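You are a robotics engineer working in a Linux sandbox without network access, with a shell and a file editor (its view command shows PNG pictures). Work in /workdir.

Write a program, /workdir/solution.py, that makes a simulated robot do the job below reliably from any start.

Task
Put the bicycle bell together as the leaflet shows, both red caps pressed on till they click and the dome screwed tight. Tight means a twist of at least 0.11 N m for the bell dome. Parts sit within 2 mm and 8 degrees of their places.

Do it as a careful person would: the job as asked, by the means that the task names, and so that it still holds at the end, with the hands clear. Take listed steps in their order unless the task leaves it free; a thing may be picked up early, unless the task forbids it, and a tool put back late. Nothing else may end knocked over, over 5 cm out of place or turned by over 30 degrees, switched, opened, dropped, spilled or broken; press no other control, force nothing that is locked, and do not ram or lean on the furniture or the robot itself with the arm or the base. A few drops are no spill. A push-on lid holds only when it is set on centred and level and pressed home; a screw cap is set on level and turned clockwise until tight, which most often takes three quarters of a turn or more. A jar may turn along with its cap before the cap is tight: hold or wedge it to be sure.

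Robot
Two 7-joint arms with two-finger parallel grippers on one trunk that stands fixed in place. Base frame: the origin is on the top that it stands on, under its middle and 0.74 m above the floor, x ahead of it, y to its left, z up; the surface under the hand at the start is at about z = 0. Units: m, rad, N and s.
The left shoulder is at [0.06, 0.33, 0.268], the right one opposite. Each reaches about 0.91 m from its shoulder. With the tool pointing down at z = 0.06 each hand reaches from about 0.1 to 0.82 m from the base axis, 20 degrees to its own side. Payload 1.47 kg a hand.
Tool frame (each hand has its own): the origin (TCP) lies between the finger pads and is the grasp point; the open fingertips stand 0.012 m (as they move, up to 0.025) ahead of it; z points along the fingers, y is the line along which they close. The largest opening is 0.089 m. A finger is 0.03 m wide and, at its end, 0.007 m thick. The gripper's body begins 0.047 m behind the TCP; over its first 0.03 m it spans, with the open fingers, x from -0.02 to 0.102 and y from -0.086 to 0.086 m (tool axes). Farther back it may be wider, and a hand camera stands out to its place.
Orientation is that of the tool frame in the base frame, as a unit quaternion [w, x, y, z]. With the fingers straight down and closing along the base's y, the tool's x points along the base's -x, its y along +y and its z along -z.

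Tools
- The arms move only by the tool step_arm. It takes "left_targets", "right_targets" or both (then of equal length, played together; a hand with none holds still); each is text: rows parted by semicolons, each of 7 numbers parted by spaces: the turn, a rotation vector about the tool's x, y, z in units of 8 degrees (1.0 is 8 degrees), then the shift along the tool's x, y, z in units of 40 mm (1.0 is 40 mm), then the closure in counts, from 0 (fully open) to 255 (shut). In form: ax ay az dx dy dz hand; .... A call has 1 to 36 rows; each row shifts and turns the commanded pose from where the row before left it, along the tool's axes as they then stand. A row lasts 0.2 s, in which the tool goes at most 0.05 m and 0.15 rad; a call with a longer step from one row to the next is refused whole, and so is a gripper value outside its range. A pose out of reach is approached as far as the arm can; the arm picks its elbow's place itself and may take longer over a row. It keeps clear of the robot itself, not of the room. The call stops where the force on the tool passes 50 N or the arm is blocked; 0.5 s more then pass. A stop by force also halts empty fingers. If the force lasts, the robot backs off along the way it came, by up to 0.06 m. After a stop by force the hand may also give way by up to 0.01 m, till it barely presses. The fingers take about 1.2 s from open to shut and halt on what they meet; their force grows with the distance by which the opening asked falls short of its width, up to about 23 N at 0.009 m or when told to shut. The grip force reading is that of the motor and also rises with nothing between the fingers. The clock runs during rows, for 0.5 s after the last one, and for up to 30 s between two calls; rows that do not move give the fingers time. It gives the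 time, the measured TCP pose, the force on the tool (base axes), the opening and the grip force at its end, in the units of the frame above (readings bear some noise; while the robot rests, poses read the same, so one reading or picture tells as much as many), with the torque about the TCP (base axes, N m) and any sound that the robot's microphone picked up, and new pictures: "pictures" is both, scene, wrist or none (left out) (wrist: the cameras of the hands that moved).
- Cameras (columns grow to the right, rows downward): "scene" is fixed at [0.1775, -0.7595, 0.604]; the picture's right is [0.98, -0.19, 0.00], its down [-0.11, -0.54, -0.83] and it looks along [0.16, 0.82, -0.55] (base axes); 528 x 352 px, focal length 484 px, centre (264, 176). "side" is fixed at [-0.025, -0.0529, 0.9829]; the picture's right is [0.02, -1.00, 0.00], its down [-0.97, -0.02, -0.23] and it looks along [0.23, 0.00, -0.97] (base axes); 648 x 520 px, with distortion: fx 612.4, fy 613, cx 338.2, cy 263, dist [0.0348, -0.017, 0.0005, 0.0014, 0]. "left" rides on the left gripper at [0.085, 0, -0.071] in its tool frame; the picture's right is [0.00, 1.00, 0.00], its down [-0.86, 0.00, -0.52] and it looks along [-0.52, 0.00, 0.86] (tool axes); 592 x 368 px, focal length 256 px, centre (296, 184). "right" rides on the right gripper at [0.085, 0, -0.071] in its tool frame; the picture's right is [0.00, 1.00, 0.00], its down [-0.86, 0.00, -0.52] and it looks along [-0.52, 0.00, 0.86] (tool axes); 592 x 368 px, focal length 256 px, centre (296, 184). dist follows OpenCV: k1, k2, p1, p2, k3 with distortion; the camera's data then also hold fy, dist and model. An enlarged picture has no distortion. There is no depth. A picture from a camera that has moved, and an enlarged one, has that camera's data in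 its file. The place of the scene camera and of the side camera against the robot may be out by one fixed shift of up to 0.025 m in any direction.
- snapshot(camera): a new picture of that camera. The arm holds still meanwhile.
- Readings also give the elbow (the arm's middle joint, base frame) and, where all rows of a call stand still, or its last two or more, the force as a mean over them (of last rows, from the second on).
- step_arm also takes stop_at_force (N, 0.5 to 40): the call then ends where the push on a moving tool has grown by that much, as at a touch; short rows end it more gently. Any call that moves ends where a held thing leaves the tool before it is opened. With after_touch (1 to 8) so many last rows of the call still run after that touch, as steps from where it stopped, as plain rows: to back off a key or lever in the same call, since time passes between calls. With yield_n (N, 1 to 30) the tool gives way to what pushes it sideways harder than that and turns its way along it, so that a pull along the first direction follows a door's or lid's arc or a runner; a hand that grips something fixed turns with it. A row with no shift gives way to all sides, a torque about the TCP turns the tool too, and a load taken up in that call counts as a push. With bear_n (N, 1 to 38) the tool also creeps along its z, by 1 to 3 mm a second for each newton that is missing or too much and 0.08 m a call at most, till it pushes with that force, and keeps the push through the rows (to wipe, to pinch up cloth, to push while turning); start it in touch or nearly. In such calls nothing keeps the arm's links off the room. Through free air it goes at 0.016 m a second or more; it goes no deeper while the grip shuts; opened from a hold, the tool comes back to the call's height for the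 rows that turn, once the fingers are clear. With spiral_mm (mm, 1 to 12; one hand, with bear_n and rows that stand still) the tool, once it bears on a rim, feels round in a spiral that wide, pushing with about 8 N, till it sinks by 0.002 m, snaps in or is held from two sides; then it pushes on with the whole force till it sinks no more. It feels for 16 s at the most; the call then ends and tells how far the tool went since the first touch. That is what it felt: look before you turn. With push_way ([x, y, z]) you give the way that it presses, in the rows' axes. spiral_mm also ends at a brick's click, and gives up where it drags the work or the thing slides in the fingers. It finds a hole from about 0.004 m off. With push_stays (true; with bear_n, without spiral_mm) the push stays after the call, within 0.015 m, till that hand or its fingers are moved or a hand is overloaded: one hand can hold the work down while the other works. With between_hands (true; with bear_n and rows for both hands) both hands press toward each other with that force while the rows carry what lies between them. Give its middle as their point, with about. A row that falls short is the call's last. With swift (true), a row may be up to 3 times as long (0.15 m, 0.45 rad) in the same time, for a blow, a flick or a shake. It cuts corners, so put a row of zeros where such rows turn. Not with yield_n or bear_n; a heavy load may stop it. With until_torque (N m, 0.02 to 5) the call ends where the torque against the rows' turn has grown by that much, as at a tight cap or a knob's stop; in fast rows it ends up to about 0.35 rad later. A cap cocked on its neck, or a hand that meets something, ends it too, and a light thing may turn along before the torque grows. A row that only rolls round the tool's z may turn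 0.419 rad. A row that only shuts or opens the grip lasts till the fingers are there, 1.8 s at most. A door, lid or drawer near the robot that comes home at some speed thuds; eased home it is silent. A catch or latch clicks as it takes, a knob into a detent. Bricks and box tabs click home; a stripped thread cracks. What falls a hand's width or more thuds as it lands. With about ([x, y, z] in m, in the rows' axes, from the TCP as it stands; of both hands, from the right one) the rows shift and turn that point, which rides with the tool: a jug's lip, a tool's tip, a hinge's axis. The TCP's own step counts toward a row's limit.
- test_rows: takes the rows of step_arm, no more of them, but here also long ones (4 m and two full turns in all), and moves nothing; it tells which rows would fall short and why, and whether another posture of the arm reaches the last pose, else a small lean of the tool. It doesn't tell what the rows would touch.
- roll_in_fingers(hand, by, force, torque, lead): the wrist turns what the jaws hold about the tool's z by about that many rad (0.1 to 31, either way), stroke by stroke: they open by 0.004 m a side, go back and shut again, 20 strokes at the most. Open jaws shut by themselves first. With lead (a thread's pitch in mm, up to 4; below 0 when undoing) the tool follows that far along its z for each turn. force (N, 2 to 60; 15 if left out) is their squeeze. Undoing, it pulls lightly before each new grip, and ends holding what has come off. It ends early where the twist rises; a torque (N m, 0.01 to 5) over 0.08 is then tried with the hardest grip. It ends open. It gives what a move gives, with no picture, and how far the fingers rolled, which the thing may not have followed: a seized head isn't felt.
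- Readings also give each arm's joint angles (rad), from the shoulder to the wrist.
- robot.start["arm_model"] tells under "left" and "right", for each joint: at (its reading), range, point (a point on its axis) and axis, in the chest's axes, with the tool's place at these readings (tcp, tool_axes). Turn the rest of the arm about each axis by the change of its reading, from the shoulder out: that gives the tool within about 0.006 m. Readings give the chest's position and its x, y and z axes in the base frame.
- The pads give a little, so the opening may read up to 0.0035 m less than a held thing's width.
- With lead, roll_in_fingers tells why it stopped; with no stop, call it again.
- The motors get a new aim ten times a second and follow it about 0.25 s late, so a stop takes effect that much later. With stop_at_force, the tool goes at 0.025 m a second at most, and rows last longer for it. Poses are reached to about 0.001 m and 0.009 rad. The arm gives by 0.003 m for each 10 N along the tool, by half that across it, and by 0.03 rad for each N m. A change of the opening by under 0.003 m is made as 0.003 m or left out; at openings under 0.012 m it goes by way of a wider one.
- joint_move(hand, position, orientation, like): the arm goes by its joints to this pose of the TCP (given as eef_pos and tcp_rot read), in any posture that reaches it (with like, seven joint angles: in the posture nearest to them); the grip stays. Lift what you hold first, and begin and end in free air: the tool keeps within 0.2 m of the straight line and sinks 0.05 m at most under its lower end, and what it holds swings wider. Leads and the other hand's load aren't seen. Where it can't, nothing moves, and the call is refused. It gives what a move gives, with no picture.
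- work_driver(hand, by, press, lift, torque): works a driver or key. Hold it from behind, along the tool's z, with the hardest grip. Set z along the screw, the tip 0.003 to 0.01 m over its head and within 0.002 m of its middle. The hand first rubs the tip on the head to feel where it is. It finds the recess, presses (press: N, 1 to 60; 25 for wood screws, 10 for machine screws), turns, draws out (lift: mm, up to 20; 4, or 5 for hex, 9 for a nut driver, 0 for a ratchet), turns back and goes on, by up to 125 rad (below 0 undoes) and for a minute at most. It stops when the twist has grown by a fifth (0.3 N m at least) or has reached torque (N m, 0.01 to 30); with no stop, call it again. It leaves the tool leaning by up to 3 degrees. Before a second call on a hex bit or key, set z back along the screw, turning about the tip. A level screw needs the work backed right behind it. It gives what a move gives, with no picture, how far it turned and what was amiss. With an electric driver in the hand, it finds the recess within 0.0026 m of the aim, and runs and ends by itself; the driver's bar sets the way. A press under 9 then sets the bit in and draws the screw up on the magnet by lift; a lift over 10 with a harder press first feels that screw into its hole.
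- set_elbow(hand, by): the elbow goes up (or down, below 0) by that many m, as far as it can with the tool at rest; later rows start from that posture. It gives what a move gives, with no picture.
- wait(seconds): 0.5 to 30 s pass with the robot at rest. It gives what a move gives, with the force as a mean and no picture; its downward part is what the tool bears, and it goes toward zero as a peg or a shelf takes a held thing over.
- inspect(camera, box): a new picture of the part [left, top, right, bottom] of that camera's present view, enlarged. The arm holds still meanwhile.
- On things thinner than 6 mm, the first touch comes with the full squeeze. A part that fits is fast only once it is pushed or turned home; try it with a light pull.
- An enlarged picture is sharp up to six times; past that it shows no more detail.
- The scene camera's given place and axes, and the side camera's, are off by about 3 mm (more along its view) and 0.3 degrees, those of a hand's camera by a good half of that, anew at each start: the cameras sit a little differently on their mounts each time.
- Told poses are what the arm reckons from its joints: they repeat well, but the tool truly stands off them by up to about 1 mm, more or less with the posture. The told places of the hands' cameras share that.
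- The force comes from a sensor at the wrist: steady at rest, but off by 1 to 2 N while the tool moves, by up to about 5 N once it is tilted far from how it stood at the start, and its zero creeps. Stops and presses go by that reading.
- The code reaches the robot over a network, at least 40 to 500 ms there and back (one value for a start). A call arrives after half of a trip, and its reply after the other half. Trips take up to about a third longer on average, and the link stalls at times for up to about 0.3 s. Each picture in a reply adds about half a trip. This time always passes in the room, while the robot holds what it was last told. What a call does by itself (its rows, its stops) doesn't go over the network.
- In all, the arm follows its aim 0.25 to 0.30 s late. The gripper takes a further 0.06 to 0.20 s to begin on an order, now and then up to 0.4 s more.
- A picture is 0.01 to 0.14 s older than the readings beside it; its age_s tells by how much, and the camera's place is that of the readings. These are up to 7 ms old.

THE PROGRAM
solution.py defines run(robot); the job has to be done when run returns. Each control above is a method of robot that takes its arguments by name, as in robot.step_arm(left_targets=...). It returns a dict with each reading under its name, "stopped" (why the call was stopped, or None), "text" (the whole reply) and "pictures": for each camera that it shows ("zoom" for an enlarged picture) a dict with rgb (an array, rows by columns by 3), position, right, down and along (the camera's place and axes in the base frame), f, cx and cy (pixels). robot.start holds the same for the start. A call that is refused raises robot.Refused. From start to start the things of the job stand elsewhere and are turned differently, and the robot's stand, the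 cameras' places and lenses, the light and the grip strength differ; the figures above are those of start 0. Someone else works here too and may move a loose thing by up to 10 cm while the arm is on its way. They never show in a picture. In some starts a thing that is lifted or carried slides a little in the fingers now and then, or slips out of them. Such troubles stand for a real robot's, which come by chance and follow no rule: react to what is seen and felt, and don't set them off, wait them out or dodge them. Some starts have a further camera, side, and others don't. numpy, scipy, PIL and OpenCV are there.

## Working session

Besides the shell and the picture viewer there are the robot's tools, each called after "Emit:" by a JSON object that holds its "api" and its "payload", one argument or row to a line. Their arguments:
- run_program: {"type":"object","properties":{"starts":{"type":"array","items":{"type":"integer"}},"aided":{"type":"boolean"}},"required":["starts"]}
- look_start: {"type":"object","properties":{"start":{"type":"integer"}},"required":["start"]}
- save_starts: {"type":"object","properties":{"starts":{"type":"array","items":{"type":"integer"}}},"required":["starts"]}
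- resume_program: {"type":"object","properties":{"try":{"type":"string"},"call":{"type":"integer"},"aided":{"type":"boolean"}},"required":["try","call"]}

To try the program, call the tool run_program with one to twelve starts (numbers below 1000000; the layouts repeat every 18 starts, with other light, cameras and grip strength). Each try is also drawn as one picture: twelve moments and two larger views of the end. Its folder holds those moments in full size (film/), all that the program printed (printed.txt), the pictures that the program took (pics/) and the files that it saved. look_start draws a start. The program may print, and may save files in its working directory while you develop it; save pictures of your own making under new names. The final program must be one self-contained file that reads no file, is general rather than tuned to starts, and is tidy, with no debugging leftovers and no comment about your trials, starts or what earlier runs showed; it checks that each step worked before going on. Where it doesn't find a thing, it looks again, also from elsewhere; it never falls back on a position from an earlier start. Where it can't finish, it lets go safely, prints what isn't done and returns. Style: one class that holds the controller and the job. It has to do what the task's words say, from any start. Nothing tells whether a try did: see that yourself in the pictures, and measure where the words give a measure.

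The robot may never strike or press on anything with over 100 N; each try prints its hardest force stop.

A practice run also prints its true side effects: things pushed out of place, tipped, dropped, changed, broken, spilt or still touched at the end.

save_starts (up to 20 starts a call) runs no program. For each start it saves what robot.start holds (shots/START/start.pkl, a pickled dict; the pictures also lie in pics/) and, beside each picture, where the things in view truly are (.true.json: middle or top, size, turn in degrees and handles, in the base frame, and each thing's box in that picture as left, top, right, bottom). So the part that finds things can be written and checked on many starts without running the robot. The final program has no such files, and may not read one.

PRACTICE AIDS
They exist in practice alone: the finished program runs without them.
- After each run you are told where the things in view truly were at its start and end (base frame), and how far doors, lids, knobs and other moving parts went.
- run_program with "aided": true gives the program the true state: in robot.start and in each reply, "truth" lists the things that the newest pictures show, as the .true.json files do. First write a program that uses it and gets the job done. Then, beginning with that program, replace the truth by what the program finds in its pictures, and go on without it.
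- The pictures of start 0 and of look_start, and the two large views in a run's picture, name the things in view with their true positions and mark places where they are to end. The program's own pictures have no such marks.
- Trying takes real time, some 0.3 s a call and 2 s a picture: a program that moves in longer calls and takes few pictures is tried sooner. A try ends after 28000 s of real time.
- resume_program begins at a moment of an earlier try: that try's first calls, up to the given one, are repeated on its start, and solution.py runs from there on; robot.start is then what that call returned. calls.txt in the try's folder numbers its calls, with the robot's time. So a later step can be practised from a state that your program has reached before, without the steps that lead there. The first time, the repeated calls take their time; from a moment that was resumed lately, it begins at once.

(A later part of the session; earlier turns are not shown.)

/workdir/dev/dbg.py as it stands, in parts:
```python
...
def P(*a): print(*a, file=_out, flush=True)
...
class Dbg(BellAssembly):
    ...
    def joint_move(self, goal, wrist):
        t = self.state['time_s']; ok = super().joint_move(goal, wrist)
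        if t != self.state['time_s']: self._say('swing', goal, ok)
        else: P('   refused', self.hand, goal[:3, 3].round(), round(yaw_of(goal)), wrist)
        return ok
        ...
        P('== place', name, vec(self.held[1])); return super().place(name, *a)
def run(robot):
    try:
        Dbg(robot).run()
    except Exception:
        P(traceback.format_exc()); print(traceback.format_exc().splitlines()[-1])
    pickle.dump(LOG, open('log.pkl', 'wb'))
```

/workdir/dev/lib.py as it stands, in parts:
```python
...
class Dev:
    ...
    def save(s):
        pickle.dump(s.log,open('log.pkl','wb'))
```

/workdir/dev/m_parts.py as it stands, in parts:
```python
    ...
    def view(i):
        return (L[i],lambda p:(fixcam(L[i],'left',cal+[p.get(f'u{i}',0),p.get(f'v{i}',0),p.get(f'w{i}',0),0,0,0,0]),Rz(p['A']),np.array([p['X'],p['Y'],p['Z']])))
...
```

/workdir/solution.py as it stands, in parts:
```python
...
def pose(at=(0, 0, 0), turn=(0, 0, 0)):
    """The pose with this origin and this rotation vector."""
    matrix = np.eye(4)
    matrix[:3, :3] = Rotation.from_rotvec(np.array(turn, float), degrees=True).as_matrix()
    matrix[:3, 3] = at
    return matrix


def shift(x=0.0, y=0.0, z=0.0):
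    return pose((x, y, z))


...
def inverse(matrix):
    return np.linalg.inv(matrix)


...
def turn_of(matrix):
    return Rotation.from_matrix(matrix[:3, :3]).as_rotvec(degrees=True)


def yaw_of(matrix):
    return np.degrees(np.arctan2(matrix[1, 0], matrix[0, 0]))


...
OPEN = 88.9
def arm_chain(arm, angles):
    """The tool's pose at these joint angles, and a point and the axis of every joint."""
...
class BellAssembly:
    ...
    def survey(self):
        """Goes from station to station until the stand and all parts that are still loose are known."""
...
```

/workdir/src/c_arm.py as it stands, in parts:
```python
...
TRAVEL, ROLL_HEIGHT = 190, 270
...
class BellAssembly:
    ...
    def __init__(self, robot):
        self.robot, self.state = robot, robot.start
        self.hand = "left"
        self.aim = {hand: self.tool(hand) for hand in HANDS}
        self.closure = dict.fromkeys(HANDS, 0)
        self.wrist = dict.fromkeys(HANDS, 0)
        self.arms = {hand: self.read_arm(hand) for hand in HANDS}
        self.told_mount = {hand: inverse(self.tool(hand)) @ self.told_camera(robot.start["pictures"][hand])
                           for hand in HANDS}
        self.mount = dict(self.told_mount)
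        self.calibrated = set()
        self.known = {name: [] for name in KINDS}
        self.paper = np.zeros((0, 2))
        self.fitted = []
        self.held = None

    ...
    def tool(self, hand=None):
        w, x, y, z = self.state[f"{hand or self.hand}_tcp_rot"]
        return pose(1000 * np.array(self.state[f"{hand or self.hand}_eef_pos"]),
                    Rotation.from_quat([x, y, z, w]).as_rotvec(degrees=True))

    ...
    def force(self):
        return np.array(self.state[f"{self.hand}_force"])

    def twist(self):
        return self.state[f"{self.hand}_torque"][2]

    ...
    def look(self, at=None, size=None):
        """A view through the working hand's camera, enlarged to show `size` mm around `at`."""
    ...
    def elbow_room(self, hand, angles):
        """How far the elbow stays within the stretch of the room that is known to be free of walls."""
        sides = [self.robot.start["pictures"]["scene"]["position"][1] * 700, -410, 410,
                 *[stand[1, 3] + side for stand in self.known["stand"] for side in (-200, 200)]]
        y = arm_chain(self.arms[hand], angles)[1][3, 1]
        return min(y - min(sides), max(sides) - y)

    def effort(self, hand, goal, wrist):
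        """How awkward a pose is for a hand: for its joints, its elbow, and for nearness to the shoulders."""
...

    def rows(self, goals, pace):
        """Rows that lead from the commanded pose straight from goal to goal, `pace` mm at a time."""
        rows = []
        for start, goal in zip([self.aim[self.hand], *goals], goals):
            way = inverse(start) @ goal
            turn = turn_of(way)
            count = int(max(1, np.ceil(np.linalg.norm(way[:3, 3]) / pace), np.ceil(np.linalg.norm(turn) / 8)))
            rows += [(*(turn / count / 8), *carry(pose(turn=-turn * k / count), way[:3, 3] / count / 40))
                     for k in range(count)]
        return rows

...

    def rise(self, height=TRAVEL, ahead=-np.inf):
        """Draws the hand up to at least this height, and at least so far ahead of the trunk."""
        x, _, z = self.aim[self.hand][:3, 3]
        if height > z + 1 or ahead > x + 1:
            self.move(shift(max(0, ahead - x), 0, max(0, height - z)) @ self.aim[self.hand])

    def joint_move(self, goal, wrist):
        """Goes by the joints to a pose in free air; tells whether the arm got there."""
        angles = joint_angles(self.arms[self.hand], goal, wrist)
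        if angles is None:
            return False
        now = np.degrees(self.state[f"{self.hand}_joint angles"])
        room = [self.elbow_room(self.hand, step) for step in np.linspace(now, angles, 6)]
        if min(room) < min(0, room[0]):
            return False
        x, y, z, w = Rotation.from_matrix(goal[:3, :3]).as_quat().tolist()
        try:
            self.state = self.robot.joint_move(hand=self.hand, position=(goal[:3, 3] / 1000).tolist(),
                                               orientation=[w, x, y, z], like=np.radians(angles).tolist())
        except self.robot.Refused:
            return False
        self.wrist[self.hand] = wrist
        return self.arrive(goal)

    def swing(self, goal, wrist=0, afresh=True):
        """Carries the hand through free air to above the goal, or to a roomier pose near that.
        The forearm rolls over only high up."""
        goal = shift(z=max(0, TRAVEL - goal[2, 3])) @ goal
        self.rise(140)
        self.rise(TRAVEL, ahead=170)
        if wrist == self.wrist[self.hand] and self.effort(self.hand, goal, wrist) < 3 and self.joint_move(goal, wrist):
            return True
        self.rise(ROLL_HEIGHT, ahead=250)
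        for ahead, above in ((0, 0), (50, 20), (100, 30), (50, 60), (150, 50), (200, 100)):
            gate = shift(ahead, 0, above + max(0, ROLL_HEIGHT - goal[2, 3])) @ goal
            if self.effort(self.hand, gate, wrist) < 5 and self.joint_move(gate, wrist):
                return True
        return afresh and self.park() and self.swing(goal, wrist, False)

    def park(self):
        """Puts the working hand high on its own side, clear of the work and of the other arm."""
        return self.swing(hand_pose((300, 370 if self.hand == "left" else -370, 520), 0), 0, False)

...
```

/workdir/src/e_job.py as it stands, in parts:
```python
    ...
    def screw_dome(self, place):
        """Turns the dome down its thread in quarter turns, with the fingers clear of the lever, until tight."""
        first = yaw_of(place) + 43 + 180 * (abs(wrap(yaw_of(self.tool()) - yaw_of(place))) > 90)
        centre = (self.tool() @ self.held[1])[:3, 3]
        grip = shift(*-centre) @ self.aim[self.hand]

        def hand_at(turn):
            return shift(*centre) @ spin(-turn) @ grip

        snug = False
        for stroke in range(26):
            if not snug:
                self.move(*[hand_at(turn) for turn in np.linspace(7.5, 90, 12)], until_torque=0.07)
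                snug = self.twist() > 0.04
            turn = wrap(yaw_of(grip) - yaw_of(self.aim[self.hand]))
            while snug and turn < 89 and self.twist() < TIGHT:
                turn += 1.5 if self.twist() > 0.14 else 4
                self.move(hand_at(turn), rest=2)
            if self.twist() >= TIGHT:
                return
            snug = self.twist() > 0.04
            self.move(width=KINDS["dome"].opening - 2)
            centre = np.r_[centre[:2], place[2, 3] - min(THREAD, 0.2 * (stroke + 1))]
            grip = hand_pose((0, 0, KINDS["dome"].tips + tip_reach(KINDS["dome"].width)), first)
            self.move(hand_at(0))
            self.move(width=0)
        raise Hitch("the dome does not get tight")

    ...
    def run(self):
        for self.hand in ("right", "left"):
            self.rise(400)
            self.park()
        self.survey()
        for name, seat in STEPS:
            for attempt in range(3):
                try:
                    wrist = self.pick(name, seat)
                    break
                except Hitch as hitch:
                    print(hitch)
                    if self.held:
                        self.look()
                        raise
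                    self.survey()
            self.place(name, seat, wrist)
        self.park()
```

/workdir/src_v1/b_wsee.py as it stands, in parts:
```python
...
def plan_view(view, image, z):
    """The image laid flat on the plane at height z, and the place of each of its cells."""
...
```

Emit:
{"api": "run_program", "payload": {
  "starts": [0]
}}

```text
start 0: the program ran to its end; ended at 353 s after 107 calls; force stops 0; side effects: none; picture: runs/021_start0/film.png
truly, at the start (base frame, m): thumb lever middle [0.3, 0.122, 0.027], turned -97.0 degrees; white gear middle [0.239, 0.132, 0.025], turned -97.0 degrees; yellow striker rotor middle [0.192, 0.138, 0.029], turned -97.0 degrees; brass striker ring middle [0.2, -0.179, 0.024], turned -95.0 degrees; brass striker ring middle [0.195, -0.231, 0.024], turned -95.0 degrees; red peg cap middle [0.154, -0.175, 0.024], turned -95.0 degrees; red peg cap middle [0.149, -0.227, 0.024], turned -95.0 degrees; bell dome middle [0.102, -0.016, 0.015], turned 172.0 degrees; rusty sprocket middle [0.293, -0.372, 0.026], turned -90.0 degrees; bell leaflet middle [0.499, -0.132, 0.133], turned -88.0 degrees; black sprocket middle [0.217, -0.336, 0.026], turned -90.0 degrees; red knurled ring middle [0.293, -0.452, 0.026], turned -90.0 degrees; gold sprocket middle [0.217, -0.412, 0.026], turned -90.0 degrees; sprocket board middle [0.255, -0.412, 0.014], turned -90.0 degrees; dome board middle [0.214, -0.207, 0.013], turned -95.0 degrees; gear board middle [0.251, 0.13, 0.014], turned -97.0 degrees
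truly, at the end (base frame, m): thumb lever middle [0.3, 0.122, 0.027], turned -97.0 degrees; white gear middle [0.239, 0.132, 0.025], turned -97.0 degrees; yellow striker rotor middle [0.192, 0.138, 0.029], turned -97.0 degrees; brass striker ring middle [0.2, -0.179, 0.024], turned -95.0 degrees; brass striker ring middle [0.195, -0.231, 0.024], turned -95.0 degrees; red peg cap middle [0.154, -0.175, 0.024], turned -95.0 degrees; red peg cap middle [0.149, -0.227, 0.024], turned -95.0 degrees; bell dome middle [0.102, -0.016, 0.015], turned 172.0 degrees; gear board middle [0.251, 0.13, 0.014], turned -97.0 degrees; rusty sprocket middle [0.293, -0.372, 0.026], turned -90.0 degrees; bell leaflet middle [0.499, -0.132, 0.133], turned -88.0 degrees; black sprocket middle [0.217, -0.336, 0.026], turned -90.0 degrees; red knurled ring middle [0.293, -0.452, 0.026], turned -90.0 degrees; gold sprocket middle [0.217, -0.412, 0.026], turned -90.0 degrees; sprocket board middle [0.255, -0.412, 0.014], turned -90.0 degrees; dome board middle [0.214, -0.207, 0.013], turned -95.0 degrees
axis 2 0.02 want 0.72 [ 0.   -0.1   0.   -0.23  0.    0.  ] [0. 0. 0. 0. 0. 0.]
axis 2 0.05 want 1.8 [ 0.  -0.2  4.2  0.   0.   0. ] [ 0.  -0.2 -4.   0.   0.   0. ]
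axis 2 0.1 want 3.6 [-0.2  0.2  3.4  0.   0.   0. ] [ 0.1 -0.1 -2.9  0.   0.   0. ]
axis 2 0.15 want 5.3999999999999995 [ 0.  -0.1  2.9  0.   0.   0. ] [ 0.   0.  -2.9  0.   0.   0. ]
axis 2 0.2 want 7.2 [ 0.  -0.1  6.6  0.   0.   0. ] [ 0.1  0.2 -7.3  0.   0.   0. ]
axis 2 0.3 want 10.799999999999999 [-0.4 -0.3 11.4  0.   0.   0. ] [  0.2   0.4 -10.5   0.    0.    0. ]
axis 2 0.5 want 18.0 [-0.4 -0.2 17.6  0.   0.   0. ] [  0.5  -0.4 -18.7   0.    0.    0. ]
axis 0 0.02 want 0.72 [-0.1  0.   0.2  0.   0.   0. ] [0. 0. 0. 0. 0. 0.]
axis 0 0.05 want 1.8 [2.9 0.6 0.4 0.  0.  0. ] [-2.9 -0.6 -0.3  0.   0.   0. ]
axis 0 0.1 want 3.6 [3.  0.9 0.  0.  0.  0. ] [-3.  -0.8  0.1  0.   0.   0. ]
axis 0 0.15 want 5.3999999999999995 [2.9 0.8 0.3 0.  0.  0. ] [-3.1 -0.3  0.   0.   0.   0. ]
axis 0 0.2 want 7.2 [7.4 0.4 0.2 0.  0.  0. ] [-7.2 -0.5 -0.7  0.   0.   0. ]
axis 0 0.3 want 10.799999999999999 [11.  -0.1  0.1  0.   0.   0. ] [-10.8   0.1   0.4   0.    0.    0. ]
axis 0 0.5 want 18.0 [17.7 -0.2 -0.4  0.   0.   0. ] [-17.4   0.5   0.7   0.    0.    0. ]
roll 0.02 want 0.96 [-0.9   0.    0.    0.11  0.11  0.  ]
roll 0.1 want 4.800000000000001 [ 0.39 -0.29  4.5   0.   -0.11 -0.11]
roll 0.3 want 14.399999999999999 [-0.1   0.43 14.4   0.11 -0.   -0.11]
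calls 0.1 want 1.6 [ 1.4  -0.89  0.8   0.    0.    0.23]
calls 0.1 want -1.6 [-1.3  1.  -0.8 -0.   0.   0. ]
calls 0.25 want 4.0 [ 1.2  -0.89  3.   -0.11  0.    0.  ]
calls 0.25 want -4.0 [-1.    0.79 -2.6   0.11  0.    0.  ]
calls 0.5 want 8.0 [ 2.6  -0.37  7.4  -0.    0.    0.  ]
calls 0.5 want -8.0 [-3.4  -0.43 -8.   -0.11  0.    0.  ]
calls 0.75 want 12.0 [ 6.6   0.53 12.7   0.11  0.    0.  ]
calls 0.75 want -12.0 [ -6.4   -0.15 -12.1   -0.     0.     0.  ]
```

```bash
cd /workdir/runs; wc -l 020_start0/calls.txt; tail -12 020_start0/calls.txt | cut -c1-300; tail -12 020_start4/calls.txt | cut -c1-300; cat ../dev/off.py; cat ../dev/truth.py | head -40
```

```text
222 020_start0/calls.txt
211 297.2 s step_arm
212 297.4 s inspect
213 299.9 s step_arm
214 300.1 s inspect
215 301.3 s step_arm
216 303.4 s step_arm
217 305.0 s step_arm
218 307.1 s step_arm
219 307.3 s inspect
220 309.6 s step_arm
221 310.9 s step_arm
222 312.6 s step_arm
150 185.0 s step_arm
151 185.1 s inspect
152 187.4 s step_arm
153 187.5 s inspect
154 188.6 s step_arm
155 190.6 s step_arm
156 192.0 s step_arm
157 194.0 s step_arm
158 194.1 s inspect
159 196.4 s step_arm
160 197.7 s step_arm
161 199.2 s step_arm
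import sys,pickle,glob,importlib,numpy as np,cv2
src=''.join(open(f).read() for f in sorted(glob.glob('/workdir/src/[a-y]_*.py')))
exec(compile(src,'src','exec'))
from sheet import sheet
np.set_printoptions(precision=2,suppress=True,linewidth=170)
def mk(d):
    d=dict(d);d['soft']=cv2.GaussianBlur(np.sqrt(np.float32(d['rgb'])+4),(0,0),1)
    d.setdefault('screens',[(fingers(d['w'],.3),d['tool']@FINGER_AXES)]);return d
def logs(run,start='*'): return [(p.split('/')[-2],pickle.load(open(p,'rb'))) for p in sorted(glob.glob(f'/workdir/runs/{int(run):03d}_start{start}/log.pkl'))]
def tr(n): return pickle.load(open(f'/workdir/runs/{n}/truth.pkl','rb'))
def draw(v,shape,T,im=None,col=(0,255,0)):
    im=v['rgb'].copy() if im is None else im
    for u in trace(v,shape,T)[1]: cv2.circle(im,tuple(int(round((c-.5)*16)) for c in u),12,col,-1,cv2.LINE_AA,4)
    return im
def vec(T): return np.r_[T[:3,3],turn_of(T)]
import json,glob,numpy as np
def things(n):
    T={}
    for f in glob.glob(f'/workdir/shots/{n}/pics/*.true.json'):
        for t in json.load(open(f))['things']:
            T[(t['name'],tuple(t['centre']))]=t
    return list(T.values())
```

```bash
cd /workdir; python3 - <<'E'
from PIL import Image
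import glob
ims=[]
for n in (0,6,10,13):
    for c in ('scene','side'):
        f=glob.glob(f'shots/{n}/pics/*{c}.png')
        if f: ims.append(Image.open(f[0]).convert('RGB').resize((440,320)))
W=Image.new('RGB',(440*3,320*((len(ims)+2)//3)))
for i,m in enumerate(ims): W.paste(m,(440*(i%3),320*(i//3)))
W.save('v/a.png'); print(len(ims))
E
```

```text
8
```

View /workdir/v/a.png

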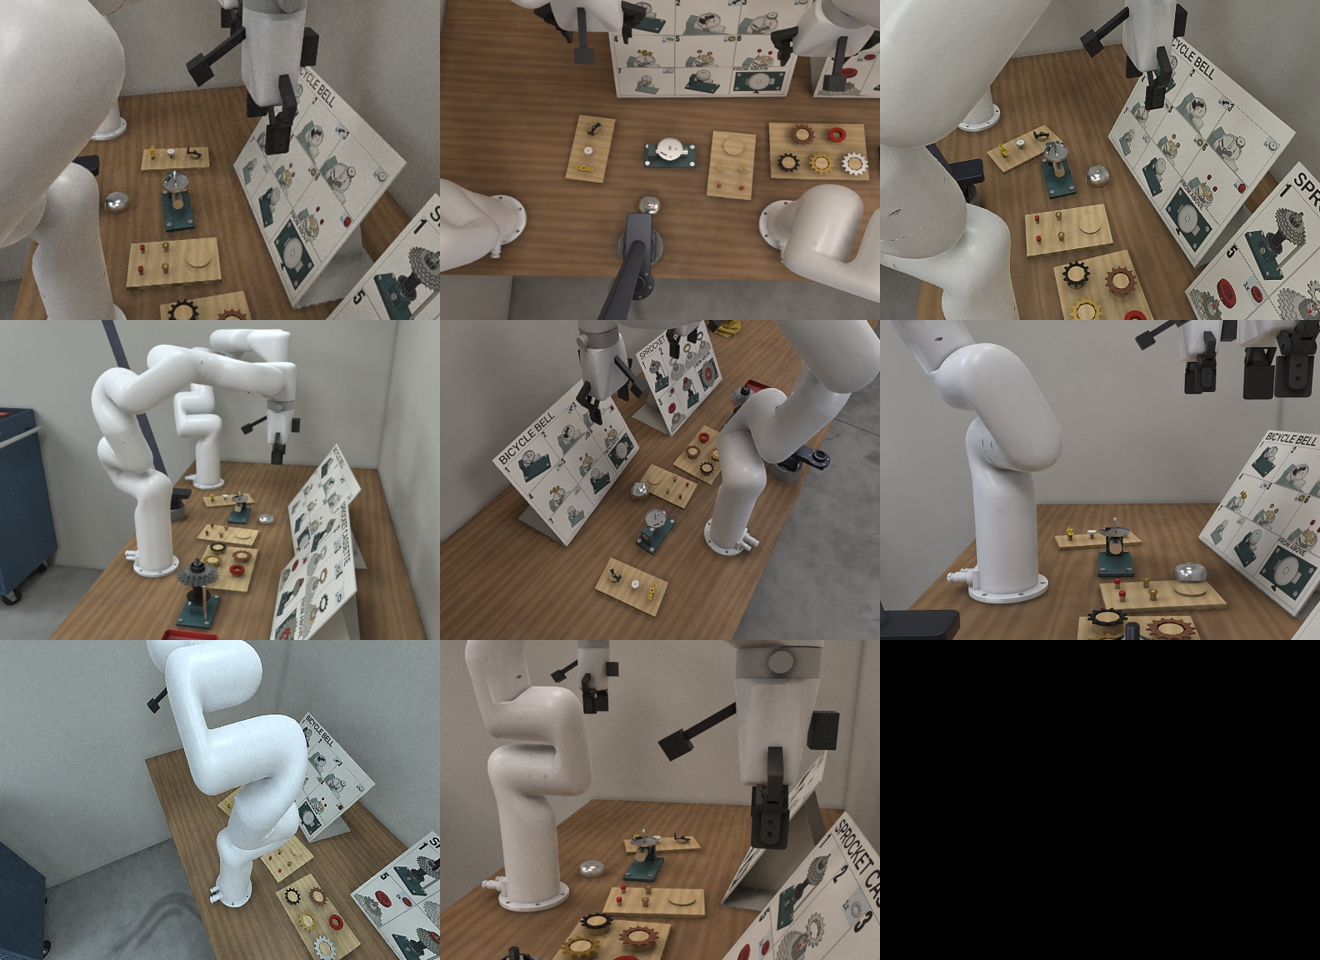

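```bash
cd /workdir; python3 - <<'E'
import re
def sub(p,a,b):
    s=open(p).read(); assert s.count(a)==1,(p,a,s.count(a)); open(p,'w').write(s.replace(a,b))
p='src/c_arm.py'
s=open(p).read()
a=s.index("    def rows(self, goals, pace):"); b=s.index("    def rise(self")
s=s[:a]+'''    def path(self, goals, pace):
        """Poses that lead from the commanded one straight from goal to goal, `pace` mm at a time,
        in steps that the arm takes without rounding them."""
        path = [self.aim[self.hand]]
        for start, goal in zip([path[0], *goals], goals):
            way = inverse(start) @ goal
            count = int(max(1, np.ceil(np.linalg.norm(way[:3, 3]) / pace), np.ceil(np.linalg.norm(turn_of(way)) / 8)))
            for part in np.arange(1, count + 1) / count:
                step = inverse(path[-1]) @ start @ pose(part * way[:3, 3], part * turn_of(way))
                path.append(path[-1] @ pose(step[:3, 3].round(1), np.degrees(np.radians(turn_of(step)).round(3))))
        return path

    def targets(self, path):
        steps = [inverse(before) @ after for before, after in zip(path, path[1:])]
        rows = [" ".join(f"{v:.5f}" for v in (*turn_of(step) / 8, *step[:3, 3] / 40)) for step in steps]
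        return {f"{self.hand}_targets": "; ".join(f"{row} {self.closure[self.hand]}" for row in rows)}

    def in_reach(self, *goals):
        return "fall short" not in self.robot.test_rows(**self.targets(self.path(goals, 1000)[:37]))["text"]

    def move(self, *goals, pace=30, width=None, rest=0, **options):
        """Moves the working hand straight through the goals; tells whether it got there unhindered."""
        if width is not None:
            self.closure[self.hand] = int(np.clip(round(255 * (1 - width / OPEN)), 0, 255))
        path = self.path(goals or [self.aim[self.hand]], pace)
        path += [path[-1]] * rest
        for first in range(0, len(path) - 1, 36):
            stretch = path[first:first + 37]
            self.state = self.robot.step_arm(**self.targets(stretch), **options)
            if not self.arrive(stretch):
                return False
        return True

    def arrive(self, path):
        """Whether the last call ran to the end of its path; notes the pose that later rows start from."""
        arrived = not self.state["stopped"] and "out of reach" not in self.state["text"]
        self.aim[self.hand] = path[-1] if arrived else self.tool()
        if "on the row's line" in self.state["text"]:
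            way = (path[-1] - path[0])[:3, 3]
            self.aim[self.hand] = shift(*way * (way @ (self.tool() - path[-1])[:3, 3]) / (way @ way + 1e-9)) @ path[-1]
        return arrived

'''+s[b:]
open(p,'w').write(s)
sub(p,"return self.arrive(goal)\n\n    def swing","return self.arrive([goal])\n\n    def swing")
sub(p,'''return self.state[f"{self.hand}_torque"][2]''','''return abs(self.state[f"{self.hand}_torque"][2])''')
sub(p,'''        """How far the elbow stays within the stretch of the room that is known to be free of walls."""
        sides = [self.robot.start["pictures"]["scene"]["position"][1] * 700, -410, 410,
                 *[stand[1, 3] + side for stand in self.known["stand"] for side in (-200, 200)]]
        y = arm_chain(self.arms[hand], angles)[1][3, 1]
        return min(y - min(sides), max(sides) - y)
''','''        """How far the elbow stays over the stretch of table that has been seen, and so clear of any wall."""
        y = arm_chain(self.arms[hand], angles)[1][3, 1]
        return min(y - min(self.table), max(self.table) - y) - 90
''')
sub(p,'''        self.paper = np.zeros((0, 2))
''','''        self.table = [-500, 500]
        self.paper = np.zeros((0, 2))
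''')
sub(p,'''        self.rise(ROLL_HEIGHT, ahead=250)
        for ahead, above in ((0, 0), (50, 20), (100, 30), (50, 60), (150, 50), (200, 100)):
            gate = shift(ahead, 0, above + max(0, ROLL_HEIGHT - goal[2, 3])) @ goal
            if self.effort(self.hand, gate, wrist) < 5 and self.joint_move(gate, wrist):
                return True
''','''        for start in ((ROLL_HEIGHT, 250), (ROLL_HEIGHT + 150, 380)):
            self.rise(*start)
            for ahead, above in ((0, 0), (50, 20), (100, 30), (50, 60), (150, 50), (200, 100)):
                gate = shift(ahead, 0, above + max(0, ROLL_HEIGHT - goal[2, 3])) @ goal
                if self.effort(self.hand, gate, wrist) < 5 and self.joint_move(gate, wrist):
                    return True
''')
p='src/b_wsee.py'
open(p,'a').write('''def table_ends(view):
    """How far to either side the table top is seen to go on, judged by its colour under the hand."""
    flat, cells = plan_view(view, cv2.GaussianBlur(np.float32(view["rgb"]), (0, 0), 1.5), 0)
    flat, ys = flat[(cells[:, 0, 0] > 60) & (cells[:, 0, 0] < 400)], cells[0, :, 1]
    hue = np.log((flat[..., ::2] + 4) / (flat[..., 1:2] + 4))
    usual = np.median(hue[:, np.abs(ys - ys.mean()) < 150].reshape(-1, 2), 0)
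    ys = ys[(np.abs(hue - usual).max(2) < 0.1).mean(0) > 0.25]
    return [ys.min(), ys.max()] if len(ys) else []


''')
p='src/e_job.py'
sub(p,'''            self.park()
        self.survey()
''','''            self.park()
            self.table += table_ends(self.look())
            P("table", self.table)
        self.survey()
''')
sub(p,'''            snug = self.twist() > 0.04
            self.move(width''','''            snug = self.twist() > 0.04
            centre[:2] += 0.1 * self.force()[:2]
            self.move(width''')
p='dev/dbg.py'
sub(p,'''        t = self.state['time_s']; ok = super().joint_move(goal, wrist)
''','''        t = self.state['time_s']; WHY[0] = 'own'; ok = super().joint_move(goal, wrist)
''')
sub(p,"round(yaw_of(goal)), wrist)","round(yaw_of(goal)), wrist, WHY[0])")
sub(p,'''def run(robot):
    try:
        Dbg(robot).run()''','''WHY = ['']
class Proxy:
    def __init__(self, r): self._r = r
    def __getattr__(self, k): return getattr(self._r, k)
    def joint_move(self, **k):
        try: return self._r.joint_move(**k)
        except self._r.Refused as e:
            WHY[0] = str(e)[:150]; raise
def run(robot):
    try:
        Dbg(Proxy(robot)).run()''')
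E
tail -22 src/b_wsee.py; dev/mk2.sh dev/dbg.py; python3 -c "import ast;ast.parse(open('solution.py').read())"
```

```text
def paper_edge(view, likeness):
    """Points along the near, lower edges of the leaflets that stand on the table."""
    flat, cells = plan_view(view, likeness, 0)
    solid = cv2.morphologyEx(np.uint8(flat > 0.5), cv2.MORPH_CLOSE, np.ones((3, 3), np.uint8))
    count, labels, stats, _ = cv2.connectedComponentsWithStats(solid)
    far = stats[:, cv2.CC_STAT_TOP] * GRID > 300
    sheets = (far & (stats[:, cv2.CC_STAT_AREA] * GRID ** 2 > 5000))[labels]
    columns = np.flatnonzero(sheets.any(0))[::4]
    return cells[sheets.argmax(0)[columns], columns, :2]


def table_ends(view):
    """How far to either side the table top is seen to go on, judged by its colour under the hand."""
    flat, cells = plan_view(view, cv2.GaussianBlur(np.float32(view["rgb"]), (0, 0), 1.5), 0)
    flat, ys = flat[(cells[:, 0, 0] > 60) & (cells[:, 0, 0] < 400)], cells[0, :, 1]
    hue = np.log((flat[..., ::2] + 4) / (flat[..., 1:2] + 4))
    usual = np.median(hue[:, np.abs(ys - ys.mean()) < 150].reshape(-1, 2), 0)
    ys = ys[(np.abs(hue - usual).max(2) < 0.1).mean(0) > 0.25]
    return [ys.min(), ys.max()] if len(ys) else []
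```

Emit:
{"api": "run_program", "payload": {
  "starts": [0,4,10,13,15,1]
}}

```text
start 0: the program ran to its end; ended at 295 s after 273 calls; force stops 0; side effects: bell cap is still touched; picture: runs/022_start0/film.png
truly, at the start (base frame, m): thumb lever middle [0.3, 0.122, 0.027], turned -97.0 degrees; white gear middle [0.239, 0.132, 0.025], turned -97.0 degrees; yellow striker rotor middle [0.192, 0.138, 0.029], turned -97.0 degrees; brass striker ring middle [0.2, -0.179, 0.024], turned -95.0 degrees; brass striker ring middle [0.195, -0.231, 0.024], turned -95.0 degrees; red peg cap middle [0.154, -0.175, 0.024], turned -95.0 degrees; red peg cap middle [0.149, -0.227, 0.024], turned -95.0 degrees; bell dome middle [0.102, -0.016, 0.015], turned 172.0 degrees; rusty sprocket middle [0.293, -0.372, 0.026], turned -90.0 degrees; bell leaflet middle [0.499, -0.132, 0.133], turned -88.0 degrees; black sprocket middle [0.217, -0.336, 0.026], turned -90.0 degrees; red knurled ring middle [0.293, -0.452, 0.026], turned -90.0 degrees; gold sprocket middle [0.217, -0.412, 0.026], turned -90.0 degrees; sprocket board middle [0.255, -0.412, 0.014], turned -90.0 degrees; dome board middle [0.214, -0.207, 0.013], turned -95.0 degrees; gear board middle [0.251, 0.13, 0.014], turned -97.0 degrees
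truly, at the end (base frame, m): thumb lever middle [0.212, -0.064, 0.079], turned -91.0 degrees; white gear middle [0.235, -0.074, 0.077], turned -180.0 degrees; yellow striker rotor middle [0.235, -0.06, 0.084], turned -89.0 degrees; brass striker ring middle [0.235, -0.044, 0.087], turned 1.0 degrees; brass striker ring middle [0.235, -0.075, 0.087], turned -162.0 degrees; red peg cap middle [0.3, -0.075, 0.303], turned 1.0 degrees; red peg cap middle [0.149, -0.227, 0.024], turned -95.0 degrees; bell dome middle [0.102, -0.016, 0.015], turned 172.0 degrees; bell leaflet middle [0.499, -0.132, 0.133], turned -88.0 degrees; dome board middle [0.214, -0.207, 0.013], turned -95.0 degrees; gear board middle [0.251, 0.13, 0.014], turned -97.0 degrees; black sprocket middle [0.217, -0.336, 0.026], turned -90.0 degrees; rusty sprocket middle [0.293, -0.372, 0.026], turned -90.0 degrees
<run_path>.Hitch: the hand cannot bring the cap to the bell

start 4: the program ran to its end; ended at 275 s after 239 calls; force stops 0; side effects: bell cap is still touched; picture: runs/022_start4/film.png
truly, at the start (base frame, m): thumb lever middle [0.237, 0.082, 0.027], turned -94.0 degrees; white gear middle [0.176, 0.089, 0.025], turned -94.0 degrees; yellow striker rotor middle [0.128, 0.092, 0.029], turned -94.0 degrees; brass striker ring middle [0.163, -0.169, 0.024], turned -92.0 degrees; brass striker ring middle [0.161, -0.221, 0.024], turned -92.0 degrees; red peg cap middle [0.117, -0.168, 0.024], turned -92.0 degrees; red peg cap middle [0.115, -0.22, 0.024], turned -92.0 degrees; bell dome middle [0.254, -0.249, 0.022], turned -96.0 degrees; bell leaflet middle [0.506, 0.015, 0.133], turned -92.0 degrees; cassette leaflet middle [0.504, -0.62, 0.133],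 turned -90.0 degrees; rusty sprocket middle [0.293, -0.372, 0.026], turned -90.0 degrees; red knurled ring middle [0.293, -0.452, 0.026], turned -90.0 degrees; sprocket board middle [0.255, -0.412, 0.014], turned -90.0 degrees; gold sprocket middle [0.217, -0.412, 0.026], turned -90.0 degrees; black sprocket middle [0.217, -0.336, 0.026], turned -90.0 degrees; gear board middle [0.188, 0.088, 0.014], turned -94.0 degrees
truly, at the end (base frame, m): thumb lever middle [0.212, -0.064, 0.079], turned -91.0 degrees; white gear middle [0.235, -0.074, 0.077], turned 163.0 degrees; yellow striker rotor middle [0.235, -0.06, 0.084], turned -88.0 degrees; brass striker ring middle [0.234, -0.045, 0.087], turned 6.0 degrees; brass striker ring middle [0.236, -0.076, 0.087], turned -161.0 degrees; red peg cap middle [0.117, -0.168, 0.024], turned -92.0 degrees; red peg cap middle [0.234, -0.045, 0.093], turned 118.0 degrees; bell dome middle [0.254, -0.249, 0.022], turned -96.0 degrees; gear board middle [0.188, 0.088, 0.014], turned -94.0 degrees; dome board middle [0.178, -0.196, 0.013], turned -92.0 degrees; bell leaflet middle [0.506, 0.015, 0.133], turned -92.0 degrees; black sprocket middle [0.217, -0.336, 0.026], turned -90.0 degrees; rusty sprocket middle [0.293, -0.372, 0.026], turned -90.0 degrees; gold sprocket middle [0.217, -0.412, 0.026], turned -90.0 degrees; sprocket board middle [0.255, -0.412, 0.014], turned -90.0 degrees; red knurled ring middle [0.293, -0.452, 0.026], turned -90.0 degrees
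<run_path>.Hitch: the cap did not click

start 10: the program ran to its end; ended at 53 s after 46 calls; force stops 0; side effects: none; picture: runs/022_start10/film.png
truly, at the start (base frame, m): thumb lever middle [0.25, 0.61, 0.027], turned -78.0 degrees; white gear middle [0.19, 0.599, 0.025], turned -78.0 degrees; yellow striker rotor middle [0.143, 0.59, 0.029], turned -78.0 degrees; brass striker ring middle [0.28, 0.309, 0.024], turned -84.0 degrees; brass striker ring middle [0.286, 0.258, 0.024], turned -84.0 degrees; red peg cap middle [0.235, 0.304, 0.024], turned -84.0 degrees; red peg cap middle [0.24, 0.253, 0.024], turned -84.0 degrees; bell dome middle [0.358, 0.358, 0.021], turned -138.0 degrees; bell leaflet middle [0.545, 0.425, 0.133], turned -83.0 degrees; red knurled ring middle [0.293, 0.048, 0.026], turned -90.0 degrees; rusty sprocket middle [0.293, 0.128, 0.026], turned -90.0 degrees; cassette leaflet middle [0.504, -0.12, 0.133], turned -90.0 degrees; gold sprocket middle [0.217, 0.088, 0.026], turned -90.0 degrees; sprocket board middle [0.255, 0.088, 0.014], turned -90.0 degrees; black sprocket middle [0.217, 0.164, 0.026], turned -90.0 degrees; dome board middle [0.299, 0.285, 0.013], turned -84.0 degrees
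truly, at the end (base frame, m): thumb lever middle [0.251, 0.61, 0.027], turned -78.0 degrees; white gear middle [0.19, 0.599, 0.025], turned -78.0 degrees; yellow striker rotor middle [0.143, 0.59, 0.029], turned -78.0 degrees; brass striker ring middle [0.28, 0.309, 0.024], turned -84.0 degrees; brass striker ring middle [0.286, 0.258, 0.024], turned -84.0 degrees; red peg cap middle [0.235, 0.304, 0.024], turned -84.0 degrees; red peg cap middle [0.24, 0.253, 0.024], turned -84.0 degrees; bell dome middle [0.358, 0.358, 0.021], turned -138.0 degrees; gear board middle [0.201, 0.602, 0.014], turned -78.0 degrees; dome board middle [0.299, 0.285, 0.013], turned -84.0 degrees; bell leaflet middle [0.545, 0.425, 0.133], turned -83.0 degrees; black sprocket middle [0.217, 0.164, 0.026], turned -90.0 degrees
the lever is not in the fingers
<run_path>.Hitch: the lever is not in the fingers

start 13: the program ran to its end; ended at 370 s after 261 calls; force stops 0; side effects: none; picture: runs/022_start13/film.png
truly, at the start (base frame, m): thumb lever middle [0.293, 0.657, 0.027], turned -71.0 degrees; white gear middle [0.234, 0.639, 0.025], turned -71.0 degrees; yellow striker rotor middle [0.188, 0.624, 0.029], turned -71.0 degrees; brass striker ring middle [0.27, 0.359, 0.024], turned -84.0 degrees; brass striker ring middle [0.276, 0.307, 0.024], turned -84.0 degrees; red peg cap middle [0.224, 0.354, 0.024], turned -84.0 degrees; red peg cap middle [0.23, 0.302, 0.024], turned -84.0 degrees; bell dome middle [0.13, 0.455, 0.015], turned -179.0 degrees; cassette leaflet middle [0.504, -0.07, 0.133], turned -90.0 degrees; red knurled ring middle [0.293, 0.098, 0.026], turned -90.0 degrees; rusty sprocket middle [0.293, 0.178, 0.026], turned -90.0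 degrees; new silver sprocket middle [0.217, 0.062, 0.026], turned -90.0 degrees; sprocket board middle [0.255, 0.138, 0.014], turned -90.0 degrees; gold sprocket middle [0.217, 0.138, 0.026], turned -90.0 degrees; black sprocket middle [0.217, 0.214, 0.026], turned -90.0 degrees; gear board middle [0.245, 0.643, 0.014], turned -71.0 degrees
truly, at the end (base frame, m): thumb lever middle [0.212, 0.486, 0.079], turned -90.0 degrees; white gear middle [0.235, 0.476, 0.077], turned -166.0 degrees; yellow striker rotor middle [0.235, 0.49, 0.084], turned -88.0 degrees; brass striker ring middle [0.236, 0.475, 0.087], turned -129.0 degrees; brass striker ring middle [0.235, 0.504, 0.087], turned -16.0 degrees; red peg cap middle [0.235, 0.505, 0.093], turned -57.0 degrees; red peg cap middle [0.235, 0.474, 0.093], turned -109.0 degrees; bell dome middle [0.144, 0.446, 0.015], turned -148.0 degrees; gear board middle [0.245, 0.643, 0.014], turned -71.0 degrees; dome board middle [0.289, 0.335, 0.013], turned -84.0 degrees; bell leaflet middle [0.534, 0.539, 0.133], turned -100.0 degrees; black sprocket middle [0.217, 0.214, 0.026], turned -90.0 degrees; rusty sprocket middle [0.293, 0.178, 0.026], turned -90.0 degrees; gold sprocket middle [0.217, 0.138, 0.026], turned -90.0 degrees; sprocket board middle [0.255, 0.138, 0.014], turned -90.0 degrees; red knurled ring middle [0.293, 0.098, 0.026], turned -90.0 degrees
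<run_path>.Hitch: the dome is not in the fingers

start 15: the program ran to its end; ended at 646 s after 425 calls; force stops 0; side effects: none; picture: runs/022_start15/film.png
truly, at the start (base frame, m): thumb lever middle [0.284, 0.18, 0.027], turned -84.0 degrees; white gear middle [0.222, 0.177, 0.025], turned -84.0 degrees; yellow striker rotor middle [0.175, 0.172, 0.029], turned -84.0 degrees; brass striker ring middle [0.287, -0.102, 0.024], turned -91.0 degrees; brass striker ring middle [0.286, -0.154, 0.024], turned -91.0 degrees; red peg cap middle [0.241, -0.101, 0.024], turned -91.0 degrees; red peg cap middle [0.24, -0.153, 0.024], turned -91.0 degrees; bell dome middle [0.39, -0.021, 0.015], turned 170.0 degrees; bell leaflet middle [0.548, 0.017, 0.133], turned -92.0 degrees; dome board middle [0.302, -0.129, 0.013], turned -91.0 degrees; rusty sprocket middle [0.293, -0.272, 0.026], turned -90.0 degrees; gear board middle [0.234, 0.178, 0.014], turned -84.0 degrees; black sprocket middle [0.217, -0.236, 0.026], turned -90.0 degrees; red knurled ring middle [0.293, -0.352, 0.026], turned -90.0 degrees; gold sprocket middle [0.217, -0.312, 0.026], turned -90.0 degrees; sprocket board middle [0.255, -0.312, 0.014], turned -90.0 degrees
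truly, at the end (base frame, m): thumb lever middle [0.212, 0.036, 0.079], turned -84.0 degrees; white gear middle [0.235, 0.026, 0.077], turned -150.0 degrees; yellow striker rotor middle [0.235, 0.04, 0.084], turned 89.0 degrees; brass striker ring middle [0.236, 0.055, 0.087], turned -59.0 degrees; brass striker ring middle [0.235, 0.024, 0.087], turned -141.0 degrees; red peg cap middle [0.235, 0.055, 0.093], turned -112.0 degrees; red peg cap middle [0.235, 0.024, 0.093], turned -114.0 degrees; bell dome middle [0.235, 0.04, 0.094], turned 99.0 degrees
the dome is no longer where it was

start 1: the program ran to its end; ended at 563 s after 396 calls; force stops 0; side effects: none; picture: runs/022_start1/film.png
truly, at the start (base frame, m): thumb lever middle [0.272, 0.14, 0.027], turned -72.0 degrees; white gear middle [0.212, 0.123, 0.025], turned -72.0 degrees; yellow striker rotor middle [0.167, 0.109, 0.029], turned -72.0 degrees; brass striker ring middle [0.219, -0.181, 0.024], turned -99.0 degrees; brass striker ring middle [0.211, -0.232, 0.024], turned -99.0 degrees; red peg cap middle [0.174, -0.174, 0.024], turned -99.0 degrees; red peg cap middle [0.165, -0.225, 0.024], turned -99.0 degrees; bell dome middle [0.13, -0.027, 0.015], turned 137.0 degrees; bell leaflet middle [0.533, 0.045, 0.133], turned -99.0 degrees; gear board middle [0.224, 0.127, 0.014], turned -72.0 degrees; rusty sprocket middle [0.293, -0.372, 0.026], turned -90.0 degrees; dome board middle [0.231, -0.209, 0.013], turned -99.0 degrees; black sprocket middle [0.217, -0.336, 0.026], turned -90.0 degrees; gold sprocket middle [0.217, -0.412, 0.026], turned -90.0 degrees; red knurled ring middle [0.293, -0.452, 0.026], turned -90.0 degrees; sprocket board middle [0.255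, -0.412, 0.014], turned -90.0 degrees
truly, at the end (base frame, m): thumb lever middle [0.212, -0.063, 0.079], turned -104.0 degrees; white gear middle [0.235, -0.074, 0.077], turned 178.0 degrees; yellow striker rotor middle [0.235, -0.06, 0.084], turned -91.0 degrees; brass striker ring middle [0.235, -0.044, 0.087], turned -3.0 degrees; brass striker ring middle [0.235, -0.075, 0.087], turned -172.0 degrees; red peg cap middle [0.235, -0.076, 0.093], turned 166.0 degrees; red peg cap middle [0.236, -0.045, 0.093], turned -22.0 degrees; bell dome middle [0.235, -0.06, 0.094], turned 161.0 degrees
```

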